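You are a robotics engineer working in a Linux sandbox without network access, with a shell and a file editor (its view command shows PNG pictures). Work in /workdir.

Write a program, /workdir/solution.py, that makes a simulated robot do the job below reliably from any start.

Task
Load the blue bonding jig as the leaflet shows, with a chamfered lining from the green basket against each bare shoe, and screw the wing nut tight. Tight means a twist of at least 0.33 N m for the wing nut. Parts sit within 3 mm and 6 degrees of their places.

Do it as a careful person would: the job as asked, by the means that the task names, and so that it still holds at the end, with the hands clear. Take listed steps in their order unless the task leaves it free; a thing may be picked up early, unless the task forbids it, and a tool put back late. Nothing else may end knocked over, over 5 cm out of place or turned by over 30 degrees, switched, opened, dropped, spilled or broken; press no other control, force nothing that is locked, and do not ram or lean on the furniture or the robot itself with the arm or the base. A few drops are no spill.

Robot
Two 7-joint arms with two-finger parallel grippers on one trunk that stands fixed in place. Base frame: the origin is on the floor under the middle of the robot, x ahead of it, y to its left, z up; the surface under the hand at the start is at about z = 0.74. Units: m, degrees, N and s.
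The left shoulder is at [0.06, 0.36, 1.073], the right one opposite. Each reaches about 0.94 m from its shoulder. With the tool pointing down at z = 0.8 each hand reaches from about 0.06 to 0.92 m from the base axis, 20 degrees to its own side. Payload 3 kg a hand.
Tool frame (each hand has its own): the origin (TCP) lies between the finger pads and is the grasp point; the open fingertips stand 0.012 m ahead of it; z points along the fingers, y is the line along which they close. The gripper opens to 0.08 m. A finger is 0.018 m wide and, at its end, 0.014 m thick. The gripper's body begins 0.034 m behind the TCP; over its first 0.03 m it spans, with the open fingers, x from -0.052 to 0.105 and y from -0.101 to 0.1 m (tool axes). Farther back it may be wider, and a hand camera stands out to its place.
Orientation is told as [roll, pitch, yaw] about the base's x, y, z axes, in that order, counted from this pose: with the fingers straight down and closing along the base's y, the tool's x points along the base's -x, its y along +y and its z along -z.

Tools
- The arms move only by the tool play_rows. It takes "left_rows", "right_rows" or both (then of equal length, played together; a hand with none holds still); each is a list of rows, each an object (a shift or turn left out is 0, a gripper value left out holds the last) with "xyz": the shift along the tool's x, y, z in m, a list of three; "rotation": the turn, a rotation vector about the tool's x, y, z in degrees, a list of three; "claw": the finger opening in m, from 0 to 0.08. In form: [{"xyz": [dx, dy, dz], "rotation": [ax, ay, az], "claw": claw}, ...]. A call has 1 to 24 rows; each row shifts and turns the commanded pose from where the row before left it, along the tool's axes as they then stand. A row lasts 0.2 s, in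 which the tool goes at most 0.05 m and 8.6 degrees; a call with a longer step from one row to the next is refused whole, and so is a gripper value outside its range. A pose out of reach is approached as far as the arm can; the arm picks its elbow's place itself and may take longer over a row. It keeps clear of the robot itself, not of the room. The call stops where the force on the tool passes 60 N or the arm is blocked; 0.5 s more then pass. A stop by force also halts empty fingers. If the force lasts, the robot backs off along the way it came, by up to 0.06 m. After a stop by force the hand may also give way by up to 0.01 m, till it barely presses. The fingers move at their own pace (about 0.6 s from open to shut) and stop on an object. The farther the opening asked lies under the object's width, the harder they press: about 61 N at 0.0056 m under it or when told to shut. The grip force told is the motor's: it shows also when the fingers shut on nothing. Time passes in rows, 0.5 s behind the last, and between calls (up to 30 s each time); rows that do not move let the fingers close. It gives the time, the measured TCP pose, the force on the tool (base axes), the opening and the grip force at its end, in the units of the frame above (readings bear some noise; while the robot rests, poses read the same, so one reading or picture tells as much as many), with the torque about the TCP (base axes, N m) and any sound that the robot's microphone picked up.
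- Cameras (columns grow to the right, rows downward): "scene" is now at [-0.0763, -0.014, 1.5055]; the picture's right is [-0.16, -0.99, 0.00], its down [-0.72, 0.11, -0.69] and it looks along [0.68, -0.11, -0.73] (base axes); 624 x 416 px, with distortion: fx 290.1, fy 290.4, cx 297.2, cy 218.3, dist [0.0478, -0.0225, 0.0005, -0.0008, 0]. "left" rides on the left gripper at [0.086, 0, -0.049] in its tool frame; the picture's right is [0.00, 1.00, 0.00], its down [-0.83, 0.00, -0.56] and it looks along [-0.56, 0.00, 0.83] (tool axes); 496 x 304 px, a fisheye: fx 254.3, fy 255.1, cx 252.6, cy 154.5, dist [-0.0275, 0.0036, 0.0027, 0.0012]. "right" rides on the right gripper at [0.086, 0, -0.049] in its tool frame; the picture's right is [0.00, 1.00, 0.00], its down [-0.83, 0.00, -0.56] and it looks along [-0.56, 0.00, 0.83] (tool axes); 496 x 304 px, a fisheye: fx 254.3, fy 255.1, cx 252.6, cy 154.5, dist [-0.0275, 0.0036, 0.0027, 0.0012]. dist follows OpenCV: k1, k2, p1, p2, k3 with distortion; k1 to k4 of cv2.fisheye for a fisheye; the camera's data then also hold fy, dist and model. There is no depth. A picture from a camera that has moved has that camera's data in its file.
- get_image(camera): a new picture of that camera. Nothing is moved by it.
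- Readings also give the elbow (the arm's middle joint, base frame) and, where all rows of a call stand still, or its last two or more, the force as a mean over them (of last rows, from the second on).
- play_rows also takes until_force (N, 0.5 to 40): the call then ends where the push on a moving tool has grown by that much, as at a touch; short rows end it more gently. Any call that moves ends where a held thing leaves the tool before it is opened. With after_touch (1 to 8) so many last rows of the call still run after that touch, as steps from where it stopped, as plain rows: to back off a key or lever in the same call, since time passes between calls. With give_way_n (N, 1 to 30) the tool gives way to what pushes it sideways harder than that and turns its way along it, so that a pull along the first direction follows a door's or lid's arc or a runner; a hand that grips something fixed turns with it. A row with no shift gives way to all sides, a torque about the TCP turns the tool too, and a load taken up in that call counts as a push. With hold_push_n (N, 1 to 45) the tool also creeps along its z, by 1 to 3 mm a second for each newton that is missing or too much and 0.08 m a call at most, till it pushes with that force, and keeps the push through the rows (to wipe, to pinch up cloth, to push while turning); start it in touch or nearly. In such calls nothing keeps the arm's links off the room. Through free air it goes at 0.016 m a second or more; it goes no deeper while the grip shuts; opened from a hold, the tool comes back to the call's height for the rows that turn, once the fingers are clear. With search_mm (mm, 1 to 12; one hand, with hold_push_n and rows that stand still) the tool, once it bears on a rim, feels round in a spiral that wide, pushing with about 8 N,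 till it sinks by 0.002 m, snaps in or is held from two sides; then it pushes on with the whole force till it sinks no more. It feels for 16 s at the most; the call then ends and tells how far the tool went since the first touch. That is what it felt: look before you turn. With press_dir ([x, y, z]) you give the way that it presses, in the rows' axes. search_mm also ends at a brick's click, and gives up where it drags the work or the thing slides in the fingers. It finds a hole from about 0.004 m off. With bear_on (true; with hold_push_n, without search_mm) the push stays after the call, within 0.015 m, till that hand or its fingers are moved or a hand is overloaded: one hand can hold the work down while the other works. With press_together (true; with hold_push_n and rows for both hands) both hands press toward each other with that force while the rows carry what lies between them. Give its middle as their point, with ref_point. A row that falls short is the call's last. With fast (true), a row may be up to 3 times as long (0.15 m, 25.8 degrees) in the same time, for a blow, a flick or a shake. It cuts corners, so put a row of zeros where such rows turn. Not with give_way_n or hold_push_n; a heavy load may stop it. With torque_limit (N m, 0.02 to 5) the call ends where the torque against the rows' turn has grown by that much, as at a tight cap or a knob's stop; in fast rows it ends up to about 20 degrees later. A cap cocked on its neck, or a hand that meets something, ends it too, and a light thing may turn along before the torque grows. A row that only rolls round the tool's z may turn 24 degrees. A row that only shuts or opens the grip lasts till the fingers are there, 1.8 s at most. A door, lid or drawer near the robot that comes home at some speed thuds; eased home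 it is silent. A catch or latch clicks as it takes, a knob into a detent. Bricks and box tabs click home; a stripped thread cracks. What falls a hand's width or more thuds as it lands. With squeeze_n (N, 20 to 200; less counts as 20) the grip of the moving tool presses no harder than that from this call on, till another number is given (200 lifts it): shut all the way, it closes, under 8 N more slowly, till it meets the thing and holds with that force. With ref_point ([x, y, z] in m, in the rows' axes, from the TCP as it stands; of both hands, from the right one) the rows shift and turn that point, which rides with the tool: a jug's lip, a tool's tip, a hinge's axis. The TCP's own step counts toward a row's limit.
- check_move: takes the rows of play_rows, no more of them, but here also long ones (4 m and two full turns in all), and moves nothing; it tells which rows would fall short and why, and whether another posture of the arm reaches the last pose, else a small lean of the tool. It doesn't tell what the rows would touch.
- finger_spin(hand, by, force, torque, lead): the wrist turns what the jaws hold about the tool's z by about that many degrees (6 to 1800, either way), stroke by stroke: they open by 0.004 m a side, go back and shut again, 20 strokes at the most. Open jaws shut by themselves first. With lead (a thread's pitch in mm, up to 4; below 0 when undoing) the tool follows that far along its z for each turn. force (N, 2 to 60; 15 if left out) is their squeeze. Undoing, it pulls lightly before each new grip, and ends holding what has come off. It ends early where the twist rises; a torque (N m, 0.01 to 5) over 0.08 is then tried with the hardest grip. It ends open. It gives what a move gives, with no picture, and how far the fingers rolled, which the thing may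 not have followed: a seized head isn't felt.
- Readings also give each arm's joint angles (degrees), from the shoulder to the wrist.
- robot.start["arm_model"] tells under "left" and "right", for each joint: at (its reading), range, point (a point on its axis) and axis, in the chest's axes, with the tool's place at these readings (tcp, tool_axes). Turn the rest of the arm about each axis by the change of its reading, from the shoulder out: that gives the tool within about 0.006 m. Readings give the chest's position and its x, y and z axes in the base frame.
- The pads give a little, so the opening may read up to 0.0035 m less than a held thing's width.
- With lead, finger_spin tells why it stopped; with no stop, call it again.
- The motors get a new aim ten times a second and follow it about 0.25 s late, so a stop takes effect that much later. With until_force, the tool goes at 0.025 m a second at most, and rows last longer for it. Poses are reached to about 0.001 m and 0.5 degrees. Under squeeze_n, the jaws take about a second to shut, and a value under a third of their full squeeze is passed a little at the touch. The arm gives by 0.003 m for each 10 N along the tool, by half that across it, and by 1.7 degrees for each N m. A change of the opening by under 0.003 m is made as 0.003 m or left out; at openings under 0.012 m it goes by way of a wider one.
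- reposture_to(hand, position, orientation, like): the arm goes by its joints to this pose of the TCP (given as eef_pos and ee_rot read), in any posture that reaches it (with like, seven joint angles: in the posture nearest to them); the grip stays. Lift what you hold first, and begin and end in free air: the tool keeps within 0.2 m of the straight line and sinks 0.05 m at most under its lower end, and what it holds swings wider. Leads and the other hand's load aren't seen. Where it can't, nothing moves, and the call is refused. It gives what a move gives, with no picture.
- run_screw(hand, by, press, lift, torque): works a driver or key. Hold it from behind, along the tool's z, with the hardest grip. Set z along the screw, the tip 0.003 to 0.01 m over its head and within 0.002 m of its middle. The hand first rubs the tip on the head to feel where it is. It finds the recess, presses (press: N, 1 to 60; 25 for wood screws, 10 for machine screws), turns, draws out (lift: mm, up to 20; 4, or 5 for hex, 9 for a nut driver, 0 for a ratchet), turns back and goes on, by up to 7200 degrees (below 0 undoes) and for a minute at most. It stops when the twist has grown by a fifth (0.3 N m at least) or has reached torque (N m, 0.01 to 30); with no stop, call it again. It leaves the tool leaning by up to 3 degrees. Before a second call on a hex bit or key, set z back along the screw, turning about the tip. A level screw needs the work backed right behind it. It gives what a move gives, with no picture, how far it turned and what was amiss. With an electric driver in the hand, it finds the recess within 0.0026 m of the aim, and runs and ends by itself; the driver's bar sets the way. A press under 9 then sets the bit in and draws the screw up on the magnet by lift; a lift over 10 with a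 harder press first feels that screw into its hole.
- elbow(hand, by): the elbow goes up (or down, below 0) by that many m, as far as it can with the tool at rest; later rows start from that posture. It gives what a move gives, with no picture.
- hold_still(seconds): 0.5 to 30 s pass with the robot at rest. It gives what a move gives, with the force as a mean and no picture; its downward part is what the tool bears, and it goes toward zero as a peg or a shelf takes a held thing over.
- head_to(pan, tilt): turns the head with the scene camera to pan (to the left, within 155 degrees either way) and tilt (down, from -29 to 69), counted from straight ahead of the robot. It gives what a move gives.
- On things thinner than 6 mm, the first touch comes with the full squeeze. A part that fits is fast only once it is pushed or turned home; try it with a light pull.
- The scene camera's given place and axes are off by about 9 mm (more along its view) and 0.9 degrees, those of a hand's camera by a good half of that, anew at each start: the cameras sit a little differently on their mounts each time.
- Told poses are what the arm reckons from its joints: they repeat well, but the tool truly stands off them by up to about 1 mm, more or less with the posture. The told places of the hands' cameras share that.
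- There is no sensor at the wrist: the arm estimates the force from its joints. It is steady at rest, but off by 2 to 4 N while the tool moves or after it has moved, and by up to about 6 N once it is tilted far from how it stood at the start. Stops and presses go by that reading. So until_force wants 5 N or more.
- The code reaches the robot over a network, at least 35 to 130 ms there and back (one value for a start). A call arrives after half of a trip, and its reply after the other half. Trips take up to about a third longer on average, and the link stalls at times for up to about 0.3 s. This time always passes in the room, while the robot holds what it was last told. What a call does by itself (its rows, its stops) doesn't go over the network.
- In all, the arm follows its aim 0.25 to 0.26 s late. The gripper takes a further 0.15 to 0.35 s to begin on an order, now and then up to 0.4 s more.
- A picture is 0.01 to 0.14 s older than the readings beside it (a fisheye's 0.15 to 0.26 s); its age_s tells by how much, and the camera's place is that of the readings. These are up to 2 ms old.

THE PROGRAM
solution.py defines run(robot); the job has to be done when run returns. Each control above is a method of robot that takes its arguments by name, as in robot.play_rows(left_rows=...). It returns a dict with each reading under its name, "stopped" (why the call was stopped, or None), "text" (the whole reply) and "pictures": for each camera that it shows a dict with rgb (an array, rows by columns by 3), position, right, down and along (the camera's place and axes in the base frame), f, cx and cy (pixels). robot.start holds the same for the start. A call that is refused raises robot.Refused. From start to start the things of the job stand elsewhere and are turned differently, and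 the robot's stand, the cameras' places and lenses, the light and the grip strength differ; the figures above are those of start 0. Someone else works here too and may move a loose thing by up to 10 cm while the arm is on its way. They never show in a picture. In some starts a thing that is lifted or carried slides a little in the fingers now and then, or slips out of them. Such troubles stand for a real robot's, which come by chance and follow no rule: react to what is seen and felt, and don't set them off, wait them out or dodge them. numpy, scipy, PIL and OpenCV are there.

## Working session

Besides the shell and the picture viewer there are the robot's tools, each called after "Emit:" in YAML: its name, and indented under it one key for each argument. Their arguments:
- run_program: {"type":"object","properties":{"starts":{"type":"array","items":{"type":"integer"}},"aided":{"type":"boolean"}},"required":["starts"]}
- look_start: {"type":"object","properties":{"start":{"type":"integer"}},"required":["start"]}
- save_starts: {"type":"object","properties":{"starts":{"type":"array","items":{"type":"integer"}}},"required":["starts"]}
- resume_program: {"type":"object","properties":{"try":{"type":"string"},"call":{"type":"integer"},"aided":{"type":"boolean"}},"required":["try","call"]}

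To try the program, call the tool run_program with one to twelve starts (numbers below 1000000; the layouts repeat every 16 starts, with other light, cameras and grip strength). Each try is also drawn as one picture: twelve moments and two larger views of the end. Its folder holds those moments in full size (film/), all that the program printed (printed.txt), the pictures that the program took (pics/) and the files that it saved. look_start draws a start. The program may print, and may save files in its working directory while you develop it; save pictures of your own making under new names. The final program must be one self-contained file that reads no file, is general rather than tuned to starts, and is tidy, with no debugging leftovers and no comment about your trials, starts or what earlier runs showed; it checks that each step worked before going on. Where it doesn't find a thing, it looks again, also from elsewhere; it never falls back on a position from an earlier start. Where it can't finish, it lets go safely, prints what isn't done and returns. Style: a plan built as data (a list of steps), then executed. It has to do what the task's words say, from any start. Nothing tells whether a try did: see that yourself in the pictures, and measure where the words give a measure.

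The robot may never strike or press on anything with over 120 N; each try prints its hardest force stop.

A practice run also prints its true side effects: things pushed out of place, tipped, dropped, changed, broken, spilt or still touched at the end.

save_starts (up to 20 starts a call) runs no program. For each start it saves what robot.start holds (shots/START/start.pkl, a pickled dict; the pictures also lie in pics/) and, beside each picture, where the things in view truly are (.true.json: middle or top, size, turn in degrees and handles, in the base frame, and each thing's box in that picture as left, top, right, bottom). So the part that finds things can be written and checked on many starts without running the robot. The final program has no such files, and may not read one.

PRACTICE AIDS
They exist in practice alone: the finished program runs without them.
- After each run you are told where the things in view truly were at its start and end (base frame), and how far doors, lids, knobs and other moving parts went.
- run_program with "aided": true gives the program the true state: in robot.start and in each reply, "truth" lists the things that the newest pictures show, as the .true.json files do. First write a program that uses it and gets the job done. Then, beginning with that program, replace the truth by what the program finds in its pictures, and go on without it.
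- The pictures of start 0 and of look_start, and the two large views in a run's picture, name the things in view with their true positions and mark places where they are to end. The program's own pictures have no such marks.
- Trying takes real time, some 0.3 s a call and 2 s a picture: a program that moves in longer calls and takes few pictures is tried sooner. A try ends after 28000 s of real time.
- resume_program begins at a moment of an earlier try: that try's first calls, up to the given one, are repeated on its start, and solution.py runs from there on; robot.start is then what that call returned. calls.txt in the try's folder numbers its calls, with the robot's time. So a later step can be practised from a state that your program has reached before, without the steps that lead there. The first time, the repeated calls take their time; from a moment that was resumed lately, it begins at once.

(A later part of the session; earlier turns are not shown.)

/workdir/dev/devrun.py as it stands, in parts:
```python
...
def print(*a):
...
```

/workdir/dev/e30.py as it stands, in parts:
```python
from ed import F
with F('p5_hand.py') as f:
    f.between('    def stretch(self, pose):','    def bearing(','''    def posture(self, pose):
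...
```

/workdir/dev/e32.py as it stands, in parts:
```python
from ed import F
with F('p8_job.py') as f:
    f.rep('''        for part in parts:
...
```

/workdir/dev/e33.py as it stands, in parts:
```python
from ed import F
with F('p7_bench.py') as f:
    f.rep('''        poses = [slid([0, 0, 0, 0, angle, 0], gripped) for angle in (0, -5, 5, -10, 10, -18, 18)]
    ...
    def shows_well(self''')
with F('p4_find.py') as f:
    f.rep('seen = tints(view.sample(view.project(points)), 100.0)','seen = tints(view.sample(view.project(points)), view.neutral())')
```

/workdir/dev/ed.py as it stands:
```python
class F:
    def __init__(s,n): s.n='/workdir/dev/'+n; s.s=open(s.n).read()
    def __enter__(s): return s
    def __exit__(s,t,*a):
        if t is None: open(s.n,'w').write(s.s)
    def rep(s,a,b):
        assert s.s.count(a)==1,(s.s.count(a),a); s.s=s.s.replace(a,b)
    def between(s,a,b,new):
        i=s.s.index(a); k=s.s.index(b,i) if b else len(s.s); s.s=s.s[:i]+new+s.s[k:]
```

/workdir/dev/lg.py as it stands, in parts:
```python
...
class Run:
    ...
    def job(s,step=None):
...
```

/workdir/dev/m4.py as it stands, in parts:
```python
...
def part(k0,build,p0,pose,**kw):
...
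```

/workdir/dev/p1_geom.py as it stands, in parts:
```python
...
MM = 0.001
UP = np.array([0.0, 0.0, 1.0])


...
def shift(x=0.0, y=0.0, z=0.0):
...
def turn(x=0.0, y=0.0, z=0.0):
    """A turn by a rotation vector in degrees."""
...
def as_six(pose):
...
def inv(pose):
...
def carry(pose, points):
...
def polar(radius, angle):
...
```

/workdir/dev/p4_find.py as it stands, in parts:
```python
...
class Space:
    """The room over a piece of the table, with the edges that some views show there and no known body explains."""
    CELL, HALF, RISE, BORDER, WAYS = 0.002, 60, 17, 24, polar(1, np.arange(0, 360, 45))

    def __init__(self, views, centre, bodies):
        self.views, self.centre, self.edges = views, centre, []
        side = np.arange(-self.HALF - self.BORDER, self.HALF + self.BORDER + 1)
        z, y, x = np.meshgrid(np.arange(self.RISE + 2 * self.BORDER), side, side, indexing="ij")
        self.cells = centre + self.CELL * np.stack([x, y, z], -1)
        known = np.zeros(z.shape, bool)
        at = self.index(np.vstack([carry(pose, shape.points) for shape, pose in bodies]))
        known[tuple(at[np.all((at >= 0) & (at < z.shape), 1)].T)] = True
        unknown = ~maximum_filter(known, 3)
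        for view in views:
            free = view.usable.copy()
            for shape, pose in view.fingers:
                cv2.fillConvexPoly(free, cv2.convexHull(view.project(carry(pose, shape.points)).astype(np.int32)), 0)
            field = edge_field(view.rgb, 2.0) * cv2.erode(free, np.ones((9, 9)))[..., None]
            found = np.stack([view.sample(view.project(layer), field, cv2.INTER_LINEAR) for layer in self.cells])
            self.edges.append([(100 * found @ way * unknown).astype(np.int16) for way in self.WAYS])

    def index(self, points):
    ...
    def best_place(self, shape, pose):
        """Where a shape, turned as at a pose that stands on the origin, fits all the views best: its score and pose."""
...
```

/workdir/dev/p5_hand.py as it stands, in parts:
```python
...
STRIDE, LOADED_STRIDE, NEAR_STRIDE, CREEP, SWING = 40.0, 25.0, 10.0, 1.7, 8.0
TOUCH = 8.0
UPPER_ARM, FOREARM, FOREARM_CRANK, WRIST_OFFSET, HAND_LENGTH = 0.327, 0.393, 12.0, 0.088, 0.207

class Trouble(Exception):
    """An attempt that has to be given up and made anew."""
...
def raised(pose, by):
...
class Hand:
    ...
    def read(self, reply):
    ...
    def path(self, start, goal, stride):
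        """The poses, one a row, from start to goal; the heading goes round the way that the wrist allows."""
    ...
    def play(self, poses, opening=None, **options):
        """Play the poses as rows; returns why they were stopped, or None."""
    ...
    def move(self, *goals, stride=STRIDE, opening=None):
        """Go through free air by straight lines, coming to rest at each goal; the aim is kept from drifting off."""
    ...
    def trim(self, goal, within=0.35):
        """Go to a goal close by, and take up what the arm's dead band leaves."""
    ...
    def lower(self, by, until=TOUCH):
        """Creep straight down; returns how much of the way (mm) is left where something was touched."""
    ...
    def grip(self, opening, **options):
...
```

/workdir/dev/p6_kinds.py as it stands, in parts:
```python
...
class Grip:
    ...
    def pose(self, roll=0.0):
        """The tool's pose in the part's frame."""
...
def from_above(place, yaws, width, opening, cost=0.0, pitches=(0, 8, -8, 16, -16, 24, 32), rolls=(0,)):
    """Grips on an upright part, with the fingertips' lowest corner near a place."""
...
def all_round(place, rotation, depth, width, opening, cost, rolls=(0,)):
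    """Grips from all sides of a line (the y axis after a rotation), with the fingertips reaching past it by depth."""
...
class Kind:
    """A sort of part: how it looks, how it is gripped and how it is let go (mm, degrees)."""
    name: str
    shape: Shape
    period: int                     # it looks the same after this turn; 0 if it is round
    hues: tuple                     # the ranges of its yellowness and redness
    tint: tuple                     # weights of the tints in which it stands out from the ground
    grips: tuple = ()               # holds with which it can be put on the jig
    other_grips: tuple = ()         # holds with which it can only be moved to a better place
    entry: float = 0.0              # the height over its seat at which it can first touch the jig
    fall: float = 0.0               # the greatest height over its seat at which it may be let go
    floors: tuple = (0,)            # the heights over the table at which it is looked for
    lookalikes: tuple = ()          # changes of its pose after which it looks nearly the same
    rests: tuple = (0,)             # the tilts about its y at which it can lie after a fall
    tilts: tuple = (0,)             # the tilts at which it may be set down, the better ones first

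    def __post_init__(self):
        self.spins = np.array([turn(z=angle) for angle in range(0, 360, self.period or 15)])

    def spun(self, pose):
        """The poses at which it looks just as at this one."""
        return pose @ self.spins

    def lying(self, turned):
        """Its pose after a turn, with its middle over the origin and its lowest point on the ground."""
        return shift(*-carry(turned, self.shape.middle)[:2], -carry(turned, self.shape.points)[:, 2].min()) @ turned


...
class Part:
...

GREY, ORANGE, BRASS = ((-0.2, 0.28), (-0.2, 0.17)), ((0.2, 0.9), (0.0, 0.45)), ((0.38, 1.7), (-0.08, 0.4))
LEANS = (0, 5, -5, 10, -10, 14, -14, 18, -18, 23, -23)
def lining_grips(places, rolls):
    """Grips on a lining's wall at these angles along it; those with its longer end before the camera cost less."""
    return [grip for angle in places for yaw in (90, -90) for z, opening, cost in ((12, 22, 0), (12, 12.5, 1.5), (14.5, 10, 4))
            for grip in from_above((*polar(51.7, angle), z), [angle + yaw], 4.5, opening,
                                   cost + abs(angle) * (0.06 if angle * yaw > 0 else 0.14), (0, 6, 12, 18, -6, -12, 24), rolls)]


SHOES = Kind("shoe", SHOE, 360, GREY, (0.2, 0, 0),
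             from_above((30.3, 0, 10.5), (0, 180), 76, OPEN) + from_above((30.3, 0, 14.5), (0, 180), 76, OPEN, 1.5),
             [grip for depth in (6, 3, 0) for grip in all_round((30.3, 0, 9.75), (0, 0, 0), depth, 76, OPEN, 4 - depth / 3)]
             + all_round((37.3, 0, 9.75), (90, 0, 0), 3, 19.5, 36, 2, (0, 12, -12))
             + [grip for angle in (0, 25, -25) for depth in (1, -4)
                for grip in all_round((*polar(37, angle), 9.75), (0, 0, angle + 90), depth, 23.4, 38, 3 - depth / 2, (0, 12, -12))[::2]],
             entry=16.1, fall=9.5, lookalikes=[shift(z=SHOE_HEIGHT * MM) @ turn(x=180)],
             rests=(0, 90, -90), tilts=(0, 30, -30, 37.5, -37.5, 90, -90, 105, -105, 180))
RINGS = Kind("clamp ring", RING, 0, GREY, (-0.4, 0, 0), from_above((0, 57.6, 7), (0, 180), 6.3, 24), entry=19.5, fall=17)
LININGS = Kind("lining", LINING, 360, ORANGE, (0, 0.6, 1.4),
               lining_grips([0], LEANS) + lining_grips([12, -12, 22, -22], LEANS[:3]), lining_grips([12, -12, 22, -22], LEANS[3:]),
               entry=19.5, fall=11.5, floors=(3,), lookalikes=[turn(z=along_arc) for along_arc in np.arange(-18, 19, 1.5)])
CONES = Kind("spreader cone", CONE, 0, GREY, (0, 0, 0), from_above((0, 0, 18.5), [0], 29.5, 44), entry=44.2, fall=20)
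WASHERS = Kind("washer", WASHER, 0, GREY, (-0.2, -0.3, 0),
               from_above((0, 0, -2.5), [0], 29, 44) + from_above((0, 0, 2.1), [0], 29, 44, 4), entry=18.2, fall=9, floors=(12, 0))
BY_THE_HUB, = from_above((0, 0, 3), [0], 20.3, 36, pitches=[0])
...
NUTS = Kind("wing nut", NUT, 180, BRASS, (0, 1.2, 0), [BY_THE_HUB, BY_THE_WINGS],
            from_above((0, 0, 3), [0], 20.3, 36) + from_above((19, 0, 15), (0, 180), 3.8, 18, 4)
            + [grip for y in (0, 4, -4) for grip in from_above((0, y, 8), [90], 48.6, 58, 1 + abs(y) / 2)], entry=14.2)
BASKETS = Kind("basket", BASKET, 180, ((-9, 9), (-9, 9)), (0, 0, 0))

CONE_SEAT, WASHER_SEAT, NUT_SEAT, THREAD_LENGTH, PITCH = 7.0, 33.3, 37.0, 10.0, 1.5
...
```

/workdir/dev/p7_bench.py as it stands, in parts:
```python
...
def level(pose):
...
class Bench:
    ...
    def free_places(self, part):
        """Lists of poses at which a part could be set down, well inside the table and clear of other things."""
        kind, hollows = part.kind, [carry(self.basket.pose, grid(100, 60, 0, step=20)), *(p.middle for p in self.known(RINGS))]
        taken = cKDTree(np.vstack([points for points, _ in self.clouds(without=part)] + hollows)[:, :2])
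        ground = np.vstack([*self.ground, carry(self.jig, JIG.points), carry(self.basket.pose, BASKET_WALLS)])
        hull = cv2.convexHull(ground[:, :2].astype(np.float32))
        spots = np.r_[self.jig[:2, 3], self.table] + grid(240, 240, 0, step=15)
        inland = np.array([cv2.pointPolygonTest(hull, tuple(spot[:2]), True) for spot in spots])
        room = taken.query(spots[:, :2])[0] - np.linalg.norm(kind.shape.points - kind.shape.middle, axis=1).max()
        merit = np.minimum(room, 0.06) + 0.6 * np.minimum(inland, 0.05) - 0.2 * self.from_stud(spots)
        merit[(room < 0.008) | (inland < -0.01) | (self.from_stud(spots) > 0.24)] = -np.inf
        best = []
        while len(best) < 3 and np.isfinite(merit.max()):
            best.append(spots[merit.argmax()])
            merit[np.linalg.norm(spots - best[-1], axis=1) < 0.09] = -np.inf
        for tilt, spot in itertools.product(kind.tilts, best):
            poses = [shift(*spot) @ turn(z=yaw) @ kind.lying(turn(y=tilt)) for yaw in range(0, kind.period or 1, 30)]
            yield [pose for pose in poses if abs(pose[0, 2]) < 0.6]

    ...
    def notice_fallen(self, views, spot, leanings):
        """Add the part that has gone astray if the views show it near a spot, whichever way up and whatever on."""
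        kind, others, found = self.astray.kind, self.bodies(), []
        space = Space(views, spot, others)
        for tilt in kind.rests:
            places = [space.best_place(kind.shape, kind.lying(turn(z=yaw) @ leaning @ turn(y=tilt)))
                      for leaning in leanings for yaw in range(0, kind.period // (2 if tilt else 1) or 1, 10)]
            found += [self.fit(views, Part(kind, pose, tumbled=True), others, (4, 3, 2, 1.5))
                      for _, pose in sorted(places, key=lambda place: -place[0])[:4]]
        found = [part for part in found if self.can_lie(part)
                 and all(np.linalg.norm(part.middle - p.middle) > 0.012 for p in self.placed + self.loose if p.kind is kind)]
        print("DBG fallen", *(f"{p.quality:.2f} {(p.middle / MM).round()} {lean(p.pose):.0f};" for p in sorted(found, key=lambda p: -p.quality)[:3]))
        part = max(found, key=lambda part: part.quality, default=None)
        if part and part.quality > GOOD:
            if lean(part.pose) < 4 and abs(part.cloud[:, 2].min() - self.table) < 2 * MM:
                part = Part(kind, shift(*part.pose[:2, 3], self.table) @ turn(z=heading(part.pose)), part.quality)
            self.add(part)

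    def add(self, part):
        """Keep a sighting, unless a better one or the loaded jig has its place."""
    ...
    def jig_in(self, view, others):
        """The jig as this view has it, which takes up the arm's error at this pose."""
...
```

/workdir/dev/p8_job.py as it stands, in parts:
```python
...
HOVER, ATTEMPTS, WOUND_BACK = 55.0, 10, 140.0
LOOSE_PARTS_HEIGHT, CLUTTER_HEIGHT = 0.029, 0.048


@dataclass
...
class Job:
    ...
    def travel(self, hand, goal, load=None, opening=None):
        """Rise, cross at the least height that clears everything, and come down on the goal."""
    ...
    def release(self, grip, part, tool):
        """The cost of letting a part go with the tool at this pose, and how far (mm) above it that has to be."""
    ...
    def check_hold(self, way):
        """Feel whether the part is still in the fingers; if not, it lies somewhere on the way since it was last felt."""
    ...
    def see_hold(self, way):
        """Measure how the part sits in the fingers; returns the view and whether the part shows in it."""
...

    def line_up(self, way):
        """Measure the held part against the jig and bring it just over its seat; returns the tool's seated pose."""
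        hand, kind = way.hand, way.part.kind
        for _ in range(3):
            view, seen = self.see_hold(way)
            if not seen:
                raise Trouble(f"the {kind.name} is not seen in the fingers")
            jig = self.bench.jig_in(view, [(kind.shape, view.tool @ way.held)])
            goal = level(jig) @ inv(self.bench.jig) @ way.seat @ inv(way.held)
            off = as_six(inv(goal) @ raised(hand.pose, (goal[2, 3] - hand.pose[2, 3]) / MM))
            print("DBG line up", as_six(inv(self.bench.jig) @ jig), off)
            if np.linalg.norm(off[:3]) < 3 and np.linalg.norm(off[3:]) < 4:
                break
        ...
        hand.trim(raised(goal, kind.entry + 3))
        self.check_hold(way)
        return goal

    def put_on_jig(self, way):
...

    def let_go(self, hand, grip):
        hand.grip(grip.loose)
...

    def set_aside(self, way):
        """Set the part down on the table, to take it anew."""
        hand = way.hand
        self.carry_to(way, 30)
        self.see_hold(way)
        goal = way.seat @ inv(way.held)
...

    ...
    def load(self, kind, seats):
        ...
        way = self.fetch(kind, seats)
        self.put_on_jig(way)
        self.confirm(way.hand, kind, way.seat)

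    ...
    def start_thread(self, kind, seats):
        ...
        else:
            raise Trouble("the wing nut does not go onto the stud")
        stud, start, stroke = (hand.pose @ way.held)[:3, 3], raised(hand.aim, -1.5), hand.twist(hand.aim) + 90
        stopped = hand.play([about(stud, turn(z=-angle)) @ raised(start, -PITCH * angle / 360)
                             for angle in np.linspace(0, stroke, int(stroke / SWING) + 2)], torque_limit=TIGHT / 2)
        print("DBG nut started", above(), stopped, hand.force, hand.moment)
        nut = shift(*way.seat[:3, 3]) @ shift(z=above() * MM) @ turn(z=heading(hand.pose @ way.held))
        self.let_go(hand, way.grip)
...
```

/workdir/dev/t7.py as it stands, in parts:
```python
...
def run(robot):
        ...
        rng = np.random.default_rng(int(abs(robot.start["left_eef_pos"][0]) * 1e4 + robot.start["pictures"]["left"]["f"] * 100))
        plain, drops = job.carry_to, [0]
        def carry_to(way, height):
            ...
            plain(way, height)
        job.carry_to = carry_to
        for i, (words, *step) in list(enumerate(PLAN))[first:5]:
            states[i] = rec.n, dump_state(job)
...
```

```bash
cd /workdir/dev && cat > e34.py <<'E'
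from ed import F
with F('p4_find.py') as f:
    f.rep('0.002, 60, 17, 24,','0.002, 60, 17, 34,')
    f.rep('self.RISE + 2 * self.BORDER','self.RISE + self.BORDER')
with F('p6_kinds.py') as f:
    f.rep('((-0.2, 0.28), (-0.2, 0.17)), ((0.2, 0.9), (0.0, 0.45)), ((0.38, 1.7), (-0.08, 0.4))','((-0.2, 0.25), (-0.14, 0.17)), ((0.18, 1.05), (0.04, 0.46)), ((0.33, 1.9), (-0.03, 0.42))')
    f.rep('from_above((0, 57.6, 7), (0, 180), 6.3, 24), entry=19.5, fall=17)','from_above((0, 57.6, 4.5), (0, 180), 6.3, 24), entry=19.5, fall=18.5)')
    f.rep('((12, 22, 0), (12, 12.5, 1.5), (14.5, 10, 4))','((11, 22, 0), (11.5, 12.5, 1.5), (14.5, 10, 4))')
    f.rep('from_above((0, 0, -2.5), [0], 29, 44)','from_above((0, 0, -4), [0], 29, 44)')
with F('p8_job.py') as f:
    f.between('    def line_up(self','    def let_go(','''    def line_up(self, way, aside):
        """Measure the held part against the jig and bring it just over its seat; returns the tool's seated pose."""
        hand, kind = way.hand, way.part.kind
        for _ in range(3):
            view, seen = self.see_hold(way)
            if not seen:
                raise Trouble(f"the {kind.name} is not seen in the fingers")
            jig = self.bench.jig_in(view, [(kind.shape, view.tool @ way.held)])
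            goal = level(jig) @ inv(self.bench.jig) @ way.seat @ inv(way.held) @ shift(*aside)
            off = as_six(inv(goal) @ raised(hand.pose, (goal[2, 3] - hand.pose[2, 3]) / MM))
            print("DBG line up", as_six(inv(self.bench.jig) @ jig), off)
            if np.linalg.norm(off[:3]) < 4 and np.linalg.norm(off[3:]) < 4:
                break
            hand.move(raised(goal, kind.entry + 8), stride=NEAR_STRIDE)
        hand.trim(raised(goal, kind.entry + 3))
        self.check_hold(way)
        return goal

    def feel_in(self, way):
        """Lower a held part onto its seat, trying again a little aside if it catches; returns its height (mm) over the seat."""
        hand, kind = way.hand, way.part.kind
        for aside in FEELERS[:, ::-1] if kind is LININGS else FEELERS:
            goal = self.line_up(way, aside)
            above = lambda: (hand.pose[2, 3] - goal[2, 3]) / MM
            end = THREAD_LENGTH - 3 if kind is NUTS else self.release(way.grip, way.part, goal)[1] + 0.3
            hand.lower(above() - end, until=TOUCH if kind is NUTS else FIRM_TOUCH)
            print("DBG lowered", end, above(), hand.force)
            if above() < (THREAD_LENGTH + 2.2 if kind is NUTS else max(kind.fall, end + 1.2) + 0.8):
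                return above()
            hand.move(raised(goal, kind.entry + 8), stride=5)
        raise Trouble(f"the {kind.name} does not go onto its seat")

''')
    f.rep('''        self.put_on_jig(way)
''','''        self.feel_in(way)
        self.let_go(way.hand, way.grip)
''')
    f.between('''        hand = way.hand
        for _ in range(4):
            goal = self.line_up(way)''','''        stud, start, stroke''','''        hand = way.hand
        seated = -self.feel_in(way) * MM + hand.pose[2, 3]
''')
    f.rep('''above(), stopped, hand.force, hand.moment)''','''(hand.pose[2, 3] - seated) / MM, stopped, hand.force, hand.moment)''')
    f.rep('shift(z=above() * MM)','shift(z=hand.pose[2, 3] - seated)')
    f.rep('''        seated = -self.feel_in(way) * MM + hand.pose[2, 3]
''','''        seated = self.feel_in(way)[2, 3]
''')
    f.rep('''                return above()
''','''                return goal
''')
    f.rep("returns its height (mm) over the seat.","returns the tool's seated pose.")
    f.rep('LOOSE_PARTS_HEIGHT, CLUTTER_HEIGHT = 0.029, 0.048\n','LOOSE_PARTS_HEIGHT, CLUTTER_HEIGHT = 0.029, 0.048\nFEELERS = MM * np.array([(0, 0), (0, 0), (1.4, 0), (-1.4, 0), (0, 1.4), (0, -1.4)])\n')
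with F('p5_hand.py') as f:
    f.rep('TOUCH = 8.0\n','TOUCH, FIRM_TOUCH = 8.0, 12.0\n')
E
python e34.py; cat > c31.py <<'E'
# every kind through notice_fallen
from lg import *
r=Run('028_start23'); vs=[r.view(i) for i in (123,125,127)]
for k in (SHOES,RINGS,LININGS,CONES,WASHERS,NUTS):
    b=r.job(5).bench; b.loose=[p for p in b.loose if p.kind is not k]
    for L in ([np.eye(4)], [turn(*polar(20, way)) for way in range(0, 360, 60)]):
        b.astray=Part(k,np.eye(4)); t=time.time(); b.notice_fallen(vs,np.r_[0.706,-0.226,b.table],L); print(k.name,round(time.time()-t,1))
E
python c31.py
```

```text
DBG fallen 0.72 [ 758. -174.  748.] 92; 0.69 [ 685. -261.  739.] 3; 0.62 [ 747. -164.  748.] 90;
shoe 3.8
DBG fallen 0.69 [ 763. -217.  753.] 105; 0.69 [ 746. -138.  757.] 110; 0.65 [ 742. -143.  762.] 109;
shoe 8.7
DBG fallen 1.59 [ 706. -227.  739.] 0;
clamp ring 0.8
DBG fallen 0.79 [ 697. -225.  758.] 19; 0.78 [ 692. -224.  763.] 17; 0.77 [ 701. -224.  766.] 20;
clamp ring 1.7
DBG fallen 0.00 [ 692. -275.  741.] 4; 0.00 [ 685. -273.  744.] 1; 0.00 [ 690. -275.  744.] 2;
lining 3.2
DBG fallen 0.00 [ 755. -214.  742.] 12; 0.00 [ 745. -200.  746.] 18; 0.00 [ 752. -234.  746.] 15;
lining 5.4
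DBG fallen
spreader cone 0.7
DBG fallen 0.44 [ 710. -204.  752.] 19; 0.43 [ 682. -238.  755.] 21;
spreader cone 1.4
DBG fallen 0.00 [ 648. -112.  754.] 0;
washer 0.6
DBG fallen 0.00 [ 648. -111.  755.] 20; 0.00 [ 648. -111.  752.] 21; 0.00 [ 648. -110.  752.] 20;
washer 0.9
DBG fallen 0.00 [ 681. -106.  751.] 1; 0.00 [ 674. -264.  744.] 1; 0.00 [ 670. -262.  742.] 2;
wing nut 1.3
DBG fallen 0.00 [ 754. -216.  746.] 20; 0.00 [ 750. -209.  747.] 21; 0.00 [ 754. -238.  746.] 20;
wing nut 2.9
```

```bash
cd /workdir/dev && cat > e35.py <<'E'
from ed import F
with F('p6_kinds.py') as f:
    f.rep('''    rests: tuple = (0,)             # the tilts about its y at which it can lie after a fall
    tilts: tuple = (0,)             # the tilts at which it may be set down, the better ones first
''','''    rests: tuple = ()               # the tilts at which it can lie after a fall, other than upright
    tilts: tuple = ()               # the tilts at which it is set down to right it, the better ones first
''')
    f.rep('rests=(0, 90, -90), tilts=(0, 30, -30, 37.5, -37.5, 90, -90, 105, -105, 180))',
          'rests=[turn(y=90), turn(y=-90)], tilts=[turn(y=a) for a in (30, -30, 37.5, -37.5, 90, -90, 105, -105, 180)])')
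    f.rep('''LEANS[:3]), lining_grips([12, -12, 22, -22], LEANS[3:]),
''','''LEANS[:3]),
               lining_grips([12, -12, 22, -22], LEANS[3:]) + all_round((51, 0, 9.6), (90, 0, 0), 4, 19.2, 32, 3, LEANS[:5])
               + [grip for depth in (6, 3) for grip in all_round((43, 0, 9.6), (0, 0, 0), depth, 58.8, 68, 5 - depth / 3, LEANS[:5])],
''')
    f.rep('''for along_arc in np.arange(-18, 19, 1.5)])''','''for along_arc in np.arange(-18, 19, 1.5)],
               rests=[turn(y=90), turn(y=-90)], tilts=[turn(y=a) for a in (-15, 15, -22.5, 90)]
               + [turn(y=90) @ turn(z=a) for a in (75, -75, 82.5, -82.5, 180)])''')
    f.rep('''29.5, 44), entry=44.2, fall=20)''','''29.5, 44),
             from_above((0, 0, 18.5), [0], 29.5, 44, 1, rolls=LEANS[3:5]) + all_round((0, 0, 14.5), (0, 0, 0), 4, 57.4, 70, 2),
             entry=44.2, fall=20, rests=[turn(y=180)], tilts=[turn(y=a) for a in (30, 60, 75, 82.5, 180)])''')
    f.rep('''48.6, 58, 1 + abs(y) / 2)], entry=14.2)''','''48.6, 58, 1 + abs(y) / 2)]
            + all_round((0, 0, 14), (0, 0, 90), 4, 48.6, 60, 4, LEANS), entry=14.2, fall=6,
            rests=[turn(y=90) @ turn(z=a) for a in (70, 110)], tilts=[turn(y=a) @ turn(z=90) for a in (15, 30, 90)])''')
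with F('p7_bench.py') as f:
    f.rep('''itertools.product(kind.tilts, best):
            poses = [shift(*spot) @ turn(z=yaw) @ kind.lying(turn(y=tilt)) for yaw in range(0, kind.period or 1, 30)]
''','''itertools.product([UPRIGHT, *kind.tilts], best):
            poses = [shift(*spot) @ kind.lying(turned) for turned in kind.headings(tilt, 30)]
''')
    f.rep('''        for tilt in kind.rests:
            places = [space.best_place(kind.shape, kind.lying(turn(z=yaw) @ leaning @ turn(y=tilt)))
                      for leaning in leanings for yaw in range(0, kind.period // (2 if tilt else 1) or 1, 10)]
''','''        for tilt in (UPRIGHT, *kind.rests):
            places = [space.best_place(kind.shape, kind.lying(turned))
                      for leaning in leanings for turned in kind.headings(leaning @ tilt, 10)]
''')
with F('p6_kinds.py') as f:
    f.rep('''    def lying(self''','''    def headings(self, tilt, step):
        """A tilt, turned in steps about the vertical as far as that makes it look different."""
        return [turn(z=yaw) @ tilt for yaw in range(0, (self.period or 1) if abs(tilt[2, 2]) > 0.99 else 360, step)]

    def lying(self''')
with F('p1_geom.py') as f:
    f.rep('UP = np.array([0.0, 0.0, 1.0])\n','UP, UPRIGHT = np.array([0.0, 0.0, 1.0]), np.eye(4)\n')
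with F('p8_job.py') as f:
    f.rep('([np.eye(4)], [turn(*polar','([UPRIGHT], [turn(*polar')
E
python e35.py
python - <<'E'
s=open('/workdir/dev/t7.py').read()
i=s.index("        plain, drops"); k=s.index("        job.carry_to = carry_to")
s=s[:i]+'''        plain, drops = job.carry_to, set()
        def carry_to(way, height):
            b, h = job.bench, way.hand
            if way.part.kind is not SHOES and height != 30 and len(b.placed) not in drops:
                drops.add(len(b.placed))
                real, got = h.move, []
                h.move = lambda *goals, **kw: got.extend(goals)
                job.travel(h, raised(way.seat @ inv(way.held), height), load=carry(way.held, way.part.kind.shape.points))
                h.move = real
                poses = [h.aim]
                for g in got: poses += h.path(poses[-1], g, LOADED_STRIDE)
                h.play(poses[1:rng.integers(2, len(poses) + 1)])
                print("DBG DROP", way.part.kind.name, "at", as_six(inv(b.jig) @ h.aim)[:3])
                h.grip(way.grip.loose); h.move(raised(h.aim, 40)); h.grip(way.grip.width - 8)
                job.check_hold(way)
            plain(way, height)
'''+s[k:]
s=s.replace("[first:5]","[first:12]")
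open('/workdir/dev/t8.py','w').write(s)
E
cd ..; ./build.sh t8
```

```text
(no output)
```

Emit:
run_program:
  starts: [32,38,2,5]
  aided: true

```text
start 32: the program ran to its end; ended at 1283 s after 572 calls; force stops 0; side effects: none; picture: runs/029_start32/film.png
truly, at the start (base frame, m): clamp ring middle [0.894, -0.17, 0.747], turned -131.0 degrees; spreader cone middle [0.707, 0.011, 0.754], turned -70.0 degrees; chamfered lining middle [0.475, 0.066, 0.753], turned 30.0 degrees; bare clutch shoe middle [0.585, -0.26, 0.75], turned 168.0 degrees; chamfered lining middle [0.514, 0.107, 0.753], turned 37.0 degrees; bare clutch shoe middle [0.658, -0.307, 0.75], turned -68.0 degrees; chamfered lining middle [0.565, 0.13, 0.753], turned 44.0 degrees; bare clutch shoe middle [0.756, -0.259, 0.75], turned -137.0 degrees; thick washer middle [0.52, -0.146, 0.754], turned 112.0 degrees; wing nut middle [0.769, -0.09, 0.751], turned 95.0 degrees; washer rest middle [0.52, -0.146, 0.746], turned -68.0 degrees; green basket middle [0.518, 0.103, 0.778], turned 36.0 degrees; red-taped bundle middle [0.88, -0.347, 0.75], turned -59.0 degrees; leaflet middle [0.934, 0.132, 0.873], turned -46.0 degrees
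truly, at the end (base frame, m): clamp ring middle [0.653, -0.083, 0.761], turned -160.0 degrees; spreader cone middle [0.653, -0.083, 0.774], turned -87.0 degrees; chamfered lining middle [0.698, -0.097, 0.764], turned -17.0 degrees; bare clutch shoe middle [0.646, -0.051, 0.764], turned 102.0 degrees; chamfered lining middle [0.644, -0.036, 0.764], turned 101.0 degrees; bare clutch shoe middle [0.684, -0.093, 0.764], turned -18.0 degrees; chamfered lining middle [0.617, -0.114, 0.764], turned -139.0 degrees; bare clutch shoe middle [0.629, -0.104, 0.764], turned -139.0 degrees; thick washer middle [0.652, -0.084, 0.789], turned 99.0 degrees; wing nut middle [0.678, -0.07, 0.792], turned -177.0 degrees; door middle [0.443, 0.93, 0.999], turned to 0.0 degrees (shut 0.0, open 100.0); door lever middle [0.637, 0.717, 1.021], turned to -0.0 degrees (shut 0.0, open 40.0)
truly, parts that move: door turns from 0 (shut) to 100 (open) degrees: 0 at the start, 0 to 0 on the way, 0 at the end; door lever turns from 0 (shut) to 40 (open) degrees: -0 at the start, -0 to -0 on the way, -0 at the end; brown mailer left inner wall turns from 90 (shut) to 0 (open) degrees: 0 at the start, 0 to 0 on the way, 0 at the end; brown mailer left wall top turns from 90 (shut) to 0 (open) degrees: 0 at the start, 0 to 0 on the way, 0 at the end; brown mailer left back ear turns from 90 (shut) to 0 (open) degrees: 0 at the start, 0 to 0 on the way, 0 at the end; brown mailer left outer wall turns from 90 (shut) to 0 (open) degrees: 0 at the start, 0 to 0 on the way, 0 at the end; brown mailer left front ear turns from 90 (shut) to 0 (open) degrees: -0 at the start, -0 to -0 on the way, -0 at the end; brown mailer left lid wing turns from 90 (shut) to 0 (open) degrees: 0 at the start, 0 to 0 on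 the way, 0 at the end
Trouble: the clamp ring slipped from the fingers.
Trouble: the lining slipped from the fingers.
Trouble: the lining slipped from the fingers.
Trouble: the lining slipped from the fingers.
Trouble: no hand can bring the lining to its seat.
Trouble: the spreader cone slipped from the fingers.
Trouble: the washer slipped from the fingers.
Trouble: the washer has moved.
Trouble: the wing nut slipped from the fingers.
Trouble: no wing nut was found.
NOT DONE start the wing nut on its thread

start 38: the program ran to its end; ended at 2570 s after 1169 calls; force stops 0; side effects: none; picture: runs/029_start38/film.png
truly, at the start (base frame, m): clamp ring middle [0.879, -0.066, 0.741], turned 138.0 degrees; spreader cone middle [0.696, 0.144, 0.747], turned 25.0 degrees; chamfered lining middle [0.478, 0.174, 0.747], turned 42.0 degrees; bare clutch shoe middle [0.672, -0.178, 0.744], turned -41.0 degrees; chamfered lining middle [0.507, 0.221, 0.747], turned 49.0 degrees; bare clutch shoe middle [0.768, -0.123, 0.744], turned 40.0 degrees; chamfered lining middle [0.552, 0.255, 0.747], turned 56.0 degrees; bare clutch shoe middle [0.805, -0.298, 0.744], turned 115.0 degrees; thick washer middle [0.516, -0.043, 0.748], turned 161.0 degrees; wing nut middle [0.854, 0.048, 0.745], turned -112.0 degrees; green basket middle [0.512, 0.219, 0.772], turned 48.0 degrees; washer rest middle [0.516, -0.043, 0.74], turned -19.0 degrees; leaflet middle [0.89, 0.274, 0.866], turned -51.0 degrees
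truly, at the end (base frame, m): clamp ring middle [0.658, 0.016, 0.755], turned 99.0 degrees; spreader cone middle [0.696, 0.144, 0.747], turned 25.0 degrees; chamfered lining middle [0.778, -0.103, 0.74], turned -30.0 degrees; bare clutch shoe middle [0.691, 0.009, 0.758], turned -13.0 degrees; chamfered lining middle [0.645, 0.062, 0.757], turned 106.0 degrees; bare clutch shoe middle [0.649, 0.048, 0.758], turned 107.0 degrees; chamfered lining middle [0.627, -0.017, 0.757], turned -133.0 degrees; bare clutch shoe middle [0.637, -0.007, 0.758], turned -133.0 degrees; thick washer middle [0.516, -0.043, 0.748], turned 161.0 degrees; wing nut middle [0.854, 0.048, 0.745], turned -112.0 degrees; door lever middle [0.579, 0.812, 1.014], turned to -0.0 degrees (shut 0.0, open 40.0); door middle [0.368, 1.009, 0.993], turned to 0.0 degrees (shut 0.0, open 100.0)
truly, parts that move: door lever turns from 0 (shut) to 40 (open) degrees: -0 at the start, -0 to -0 on the way, -0 at the end; door turns from 0 (shut) to 100 (open) degrees: 0 at the start, 0 to 0 on the way, 0 at the end; brown mailer left inner wall turns from 90 (shut) to 0 (open) degrees: 0 at the start, 0 to 0 on the way, 0 at the end; brown mailer left wall top turns from 90 (shut) to 0 (open) degrees: 0 at the start, 0 to 0 on the way, 0 at the end; brown mailer left outer wall turns from 90 (shut) to 0 (open) degrees: 0 at the start, 0 to 0 on the way, 0 at the end; brown mailer left front ear turns from 90 (shut) to 0 (open) degrees: -0 at the start, -0 to -0 on the way, -0 at the end; brown mailer left back ear turns from 90 (shut) to 0 (open) degrees: 0 at the start, 0 to 0 on the way, 0 at the end
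Trouble: the clamp ring slipped from the fingers.
Trouble: the lining slipped from the fingers.
Trouble: the lining has moved.
Trouble: the lining slipped from the fingers.
Trouble: no grip brings the lining to its seat.
Trouble: the lining slipped from the fingers.
Trouble: no grip brings the lining to its seat.
Trouble: no grip brings the lining to its seat.
Trouble: no grip brings the lining to its seat.
Trouble: no grip brings the lining to its seat.
Trouble: no grip brings the lining to its seat.
Trouble: no grip brings the lining to its seat.
Trouble: no grip brings the lining to its seat.
Trouble: no grip brings the lining to its seat.
NOT DONE stand the third lining between a shoe and the ring

start 2: the program ran to its end; ended at 1094 s after 539 calls; force stops 0; side effects: none; picture: runs/029_start2/film.png
truly, at the start (base frame, m): clamp ring middle [0.646, -0.173, 0.745], turned 104.0 degrees; spreader cone middle [0.644, 0.066, 0.751], turned -162.0 degrees; chamfered lining middle [0.406, 0.206, 0.751], turned 2.0 degrees; bare clutch shoe middle [0.527, -0.061, 0.748], turned 97.0 degrees; chamfered lining middle [0.459, 0.224, 0.751], turned 9.0 degrees; bare clutch shoe middle [0.393, -0.075, 0.748], turned -7.0 degrees; chamfered lining middle [0.515, 0.221, 0.751], turned 16.0 degrees; bare clutch shoe middle [0.524, -0.235, 0.748], turned -74.0 degrees; thick washer middle [0.363, 0.049, 0.752], turned 83.0 degrees; wing nut middle [0.697, -0.052, 0.749], turned -56.0 degrees; green basket middle [0.462, 0.219, 0.776], turned 8.0 degrees; red-taped bundle middle [0.545, -0.304, 0.748], turned -96.0 degrees; leaflet middle [0.84, 0.146, 0.871], turned -91.0 degrees; blue-taped bundle middle [0.67, -0.348, 0.748], turned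 -94.0 degrees; washer rest middle [0.363, 0.049, 0.744], turned -97.0 degrees; brown mailer left inner wall middle [0.514, -0.412, 0.739], turned to 0.0 degrees (shut 90.0, open 0.0)
truly, at the end (base frame, m): clamp ring middle [0.521, 0.043, 0.759], turned 124.0 degrees; spreader cone middle [0.522, 0.043, 0.772], turned -76.0 degrees; chamfered lining middle [0.541, 0.086, 0.762], turned 65.0 degrees; bare clutch shoe middle [0.535, 0.073, 0.762], turned 65.0 degrees; chamfered lining middle [0.55, 0.005, 0.762], turned -54.0 degrees; bare clutch shoe middle [0.49, 0.04, 0.762], turned -173.0 degrees; chamfered lining middle [0.474, 0.038, 0.762], turned -172.0 degrees; bare clutch shoe middle [0.54, 0.017, 0.762], turned -54.0 degrees; thick washer middle [0.56, 0.108, 0.754], turned -141.0 degrees; wing nut middle [0.697, -0.052, 0.749], turned -56.0 degrees; brown mailer front wall middle [0.445, -0.607, 0.739], turned to 0.0 degrees (shut 90.0, open 0.0); brown mailer right front ear middle [0.458, -0.725, 0.739], turned to -0.0 degrees (shut 90.0, open 0.0); brown mailer left front ear middle [0.435, -0.488, 0.739], turned to -0.0 degrees (shut 90.0, open 0.0); brown mailer middle [0.532, -0.598, 0.739], turned -84.0 degrees; brown mailer right outer wall middle [0.544, -0.723, 0.739], turned to 0.0 degrees (shut 90.0, open 0.0); brown mailer right wall top middle [0.547, -0.754, 0.739], turned to 0.0 degrees (shut 90.0, open 0.0)
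truly, parts that move: brown mailer left inner wall turns from 90 (shut) to 0 (open) degrees: 0 at the start, 0 to 0 on the way, 0 at the end; brown mailer front wall turns from 90 (shut) to 0 (open) degrees: 0 at the start, 0 to 0 on the way, 0 at the end; brown mailer right front ear turns from 90 (shut) to 0 (open) degrees: -0 at the start, -0 to -0 on the way, -0 at the end; brown mailer left front ear turns from 90 (shut) to 0 (open) degrees: -0 at the start, -0 to -0 on the way, -0 at the end; brown mailer right outer wall turns from 90 (shut) to 0 (open) degrees: 0 at the start, 0 to 0 on the way, 0 at the end; brown mailer right wall top turns from 90 (shut) to 0 (open) degrees: 0 at the start, 0 to 0 on the way, 0 at the end; brown mailer left wall top turns from 90 (shut) to 0 (open) degrees: 0 at the start, 0 to 0 on the way, 0 at the end; brown mailer left outer wall turns from 90 (shut) to 0 (open) degrees: 0 at the start, 0 to 0 on the way, 0 at the end
Trouble: the clamp ring slipped from the fingers.
Trouble: the lining slipped from the fingers.
Trouble: the lining slipped from the fingers.
Trouble: the lining slipped from the fingers.
Trouble: the spreader cone slipped from the fingers.
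Trouble: the washer has moved.
Trouble: the washer slipped from the fingers.
Trouble: no hand can bring the washer to its seat.
Trouble: no washer was found.
NOT DONE put the washer on the cone

start 5: the program ran to its end; ended at 701 s after 259 calls; force stops 0; side effects: none; picture: runs/029_start5/film.png
truly, at the start (base frame, m): clamp ring middle [0.711, -0.201, 0.752], turned 86.0 degrees; spreader cone middle [0.575, -0.163, 0.758], turned -96.0 degrees; chamfered lining middle [0.506, 0.184, 0.758], turned -4.0 degrees; bare clutch shoe middle [0.45, -0.087, 0.755], turned 121.0 degrees; chamfered lining middle [0.561, 0.196, 0.758], turned 3.0 degrees; bare clutch shoe middle [0.45, -0.169, 0.755], turned -60.0 degrees; chamfered lining middle [0.616, 0.187, 0.758], turned 10.0 degrees; bare clutch shoe middle [0.476, -0.27, 0.755], turned 147.0 degrees; thick washer middle [0.422, -0.005, 0.759], turned 111.0 degrees; wing nut middle [0.667, 0.021, 0.756], turned -47.0 degrees; green basket middle [0.563, 0.191, 0.783], turned 2.0 degrees; red-taped bundle middle [0.601, -0.333, 0.755], turned 85.0 degrees; washer rest middle [0.422, -0.005, 0.751], turned -69.0 degrees; blue-taped bundle middle [0.727, -0.371, 0.755], turned -93.0 degrees; brown mailer left inner wall middle [0.571, -0.437, 0.746], turned to 0.0 degrees (shut 90.0, open 0.0); brown mailer left wall top middle [0.574, -0.468, 0.746], turned to 0.0 degrees (shut 90.0, open 0.0)
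truly, at the end (base frame, m): clamp ring middle [0.573, 0.019, 0.766], turned 101.0 degrees; spreader cone middle [0.575, -0.163, 0.758], turned -96.0 degrees; chamfered lining middle [0.506, 0.184, 0.758], turned -4.0 degrees; bare clutch shoe middle [0.586, 0.048, 0.769], turned 66.0 degrees; chamfered lining middle [0.584, 0.066, 0.773], turned 77.0 degrees; bare clutch shoe middle [0.592, -0.008, 0.769], turned -53.0 degrees; chamfered lining middle [0.616, 0.187, 0.758], turned 10.0 degrees; bare clutch shoe middle [0.54, 0.015, 0.769], turned -174.0 degrees; thick washer middle [0.422, -0.005, 0.759], turned 111.0 degrees; wing nut middle [0.667, 0.021, 0.756], turned -47.0 degrees; brown mailer front wall middle [0.505, -0.633, 0.746], turned to 0.0 degrees (shut 90.0, open 0.0); brown mailer right front ear middle [0.519, -0.751, 0.746], turned to -0.0 degrees (shut 90.0, open 0.0); brown mailer left front ear middle [0.493, -0.514, 0.746], turned to -0.0 degrees (shut 90.0, open 0.0); brown mailer middle [0.591, -0.623, 0.746], turned -84.0 degrees
truly, parts that move: brown mailer left inner wall turns from 90 (shut) to 0 (open) degrees: 0 at the start, 0 to 0 on the way, 0 at the end; brown mailer left wall top turns from 90 (shut) to 0 (open) degrees: 0 at the start, 0 to 0 on the way, 0 at the end; brown mailer front wall turns from 90 (shut) to 0 (open) degrees: 0 at the start, 0 to 0 on the way, 0 at the end; brown mailer right front ear turns from 90 (shut) to 0 (open) degrees: -0 at the start, -0 to -0 on the way, -0 at the end; brown mailer left front ear turns from 90 (shut) to 0 (open) degrees: -0 at the start, -0 to -0 on the way, -0 at the end; brown mailer left outer wall turns from 90 (shut) to 0 (open) degrees: 0 at the start, 0 to 0 on the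 way, 0 at the end; brown mailer left back ear turns from 90 (shut) to 0 (open) degrees: 0 at the start, 0 to 0 on the way, 0 at the end; brown mailer left lid wing turns from 90 (shut) to 0 (open) degrees: 0 at the start, 0 to 0 on the way, 0 at the end
Trouble: the clamp ring slipped from the fingers.
Trouble: the lining slipped from the fingers.
Trouble: no hand can bring the lining to its seat.
Trouble: the grip missed the lining.
Trouble: the lining has moved.
Trouble: no hand can bring the lining to its seat.
Trouble: no hand can bring the lining to its seat.
Trouble: no hand can bring the lining to its seat.
Trouble: no hand can bring the lining to its seat.
Trouble: no hand can bring the lining to its seat.
Trouble: no hand can bring the lining to its seat.
NOT DONE stand the first lining between a shoe and the ring
```

```bash
cd /workdir && ls && ls dev && wc -l dev/p*.py && cat build.sh && ls tries 2>/dev/null | tail -20
```

```text
bak
build.sh
dev
pics
runs
shots
sm.sh
solution.py
start0
v
base.py
c1.py
c10.py
c11.py
c12.py
c13.py
c14.py
c15.py
c16.py
c17.py
c18.py
c19.py
c2.py
c20.py
c21.py
c22.py
c23.py
c24.py
c25.py
c26.py
c27.py
c28.py
c29.py
c3.py
c30.py
c31.py
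c4.py
c5.py
c6.py
c7.py
c8.py
c9.py
d1.py
d2.py
d3.py
d4.py
d5.py
d6.py
data.py
devrun.py
dv.py
e30.py
e31.py
e32.py
e33.py
e34.py
e35.py
ed.py
hues.pkl
io_.py
joints.npy
lg.py
m1.py
m2.py
m3.py
m4.py
m5.py
m6.py
mont.py
p1_geom.py
p2_models.py
p3_vision.py
p4_find.py
p5_hand.py
p6_kinds.py
p7_bench.py
p8_job.py
shapefit.py
t1.py
t2.py
t3.py
t4.py
t5.py
t6.py
t7.py
t8.py
  212 dev/p1_geom.py
   35 dev/p2_models.py
  202 dev/p3_vision.py
  220 dev/p4_find.py
  219 dev/p5_hand.py
  160 dev/p6_kinds.py
  280 dev/p7_bench.py
  522 dev/p8_job.py
 1850 total
#!/bin/bash
cd /workdir; cat dev/p[0-9]*_*.py dev/devrun.py dev/$1.py > solution.py
if [ -n "$2" ]; then sed -i "s/^RESUME = None/RESUME = ('$2', $3)/" solution.py; python -c "
import pickle; print('resume call', pickle.load(open('runs/$2/log.pkl','rb'))['states'][$3][0])"; fi
python -c "import solution"
```

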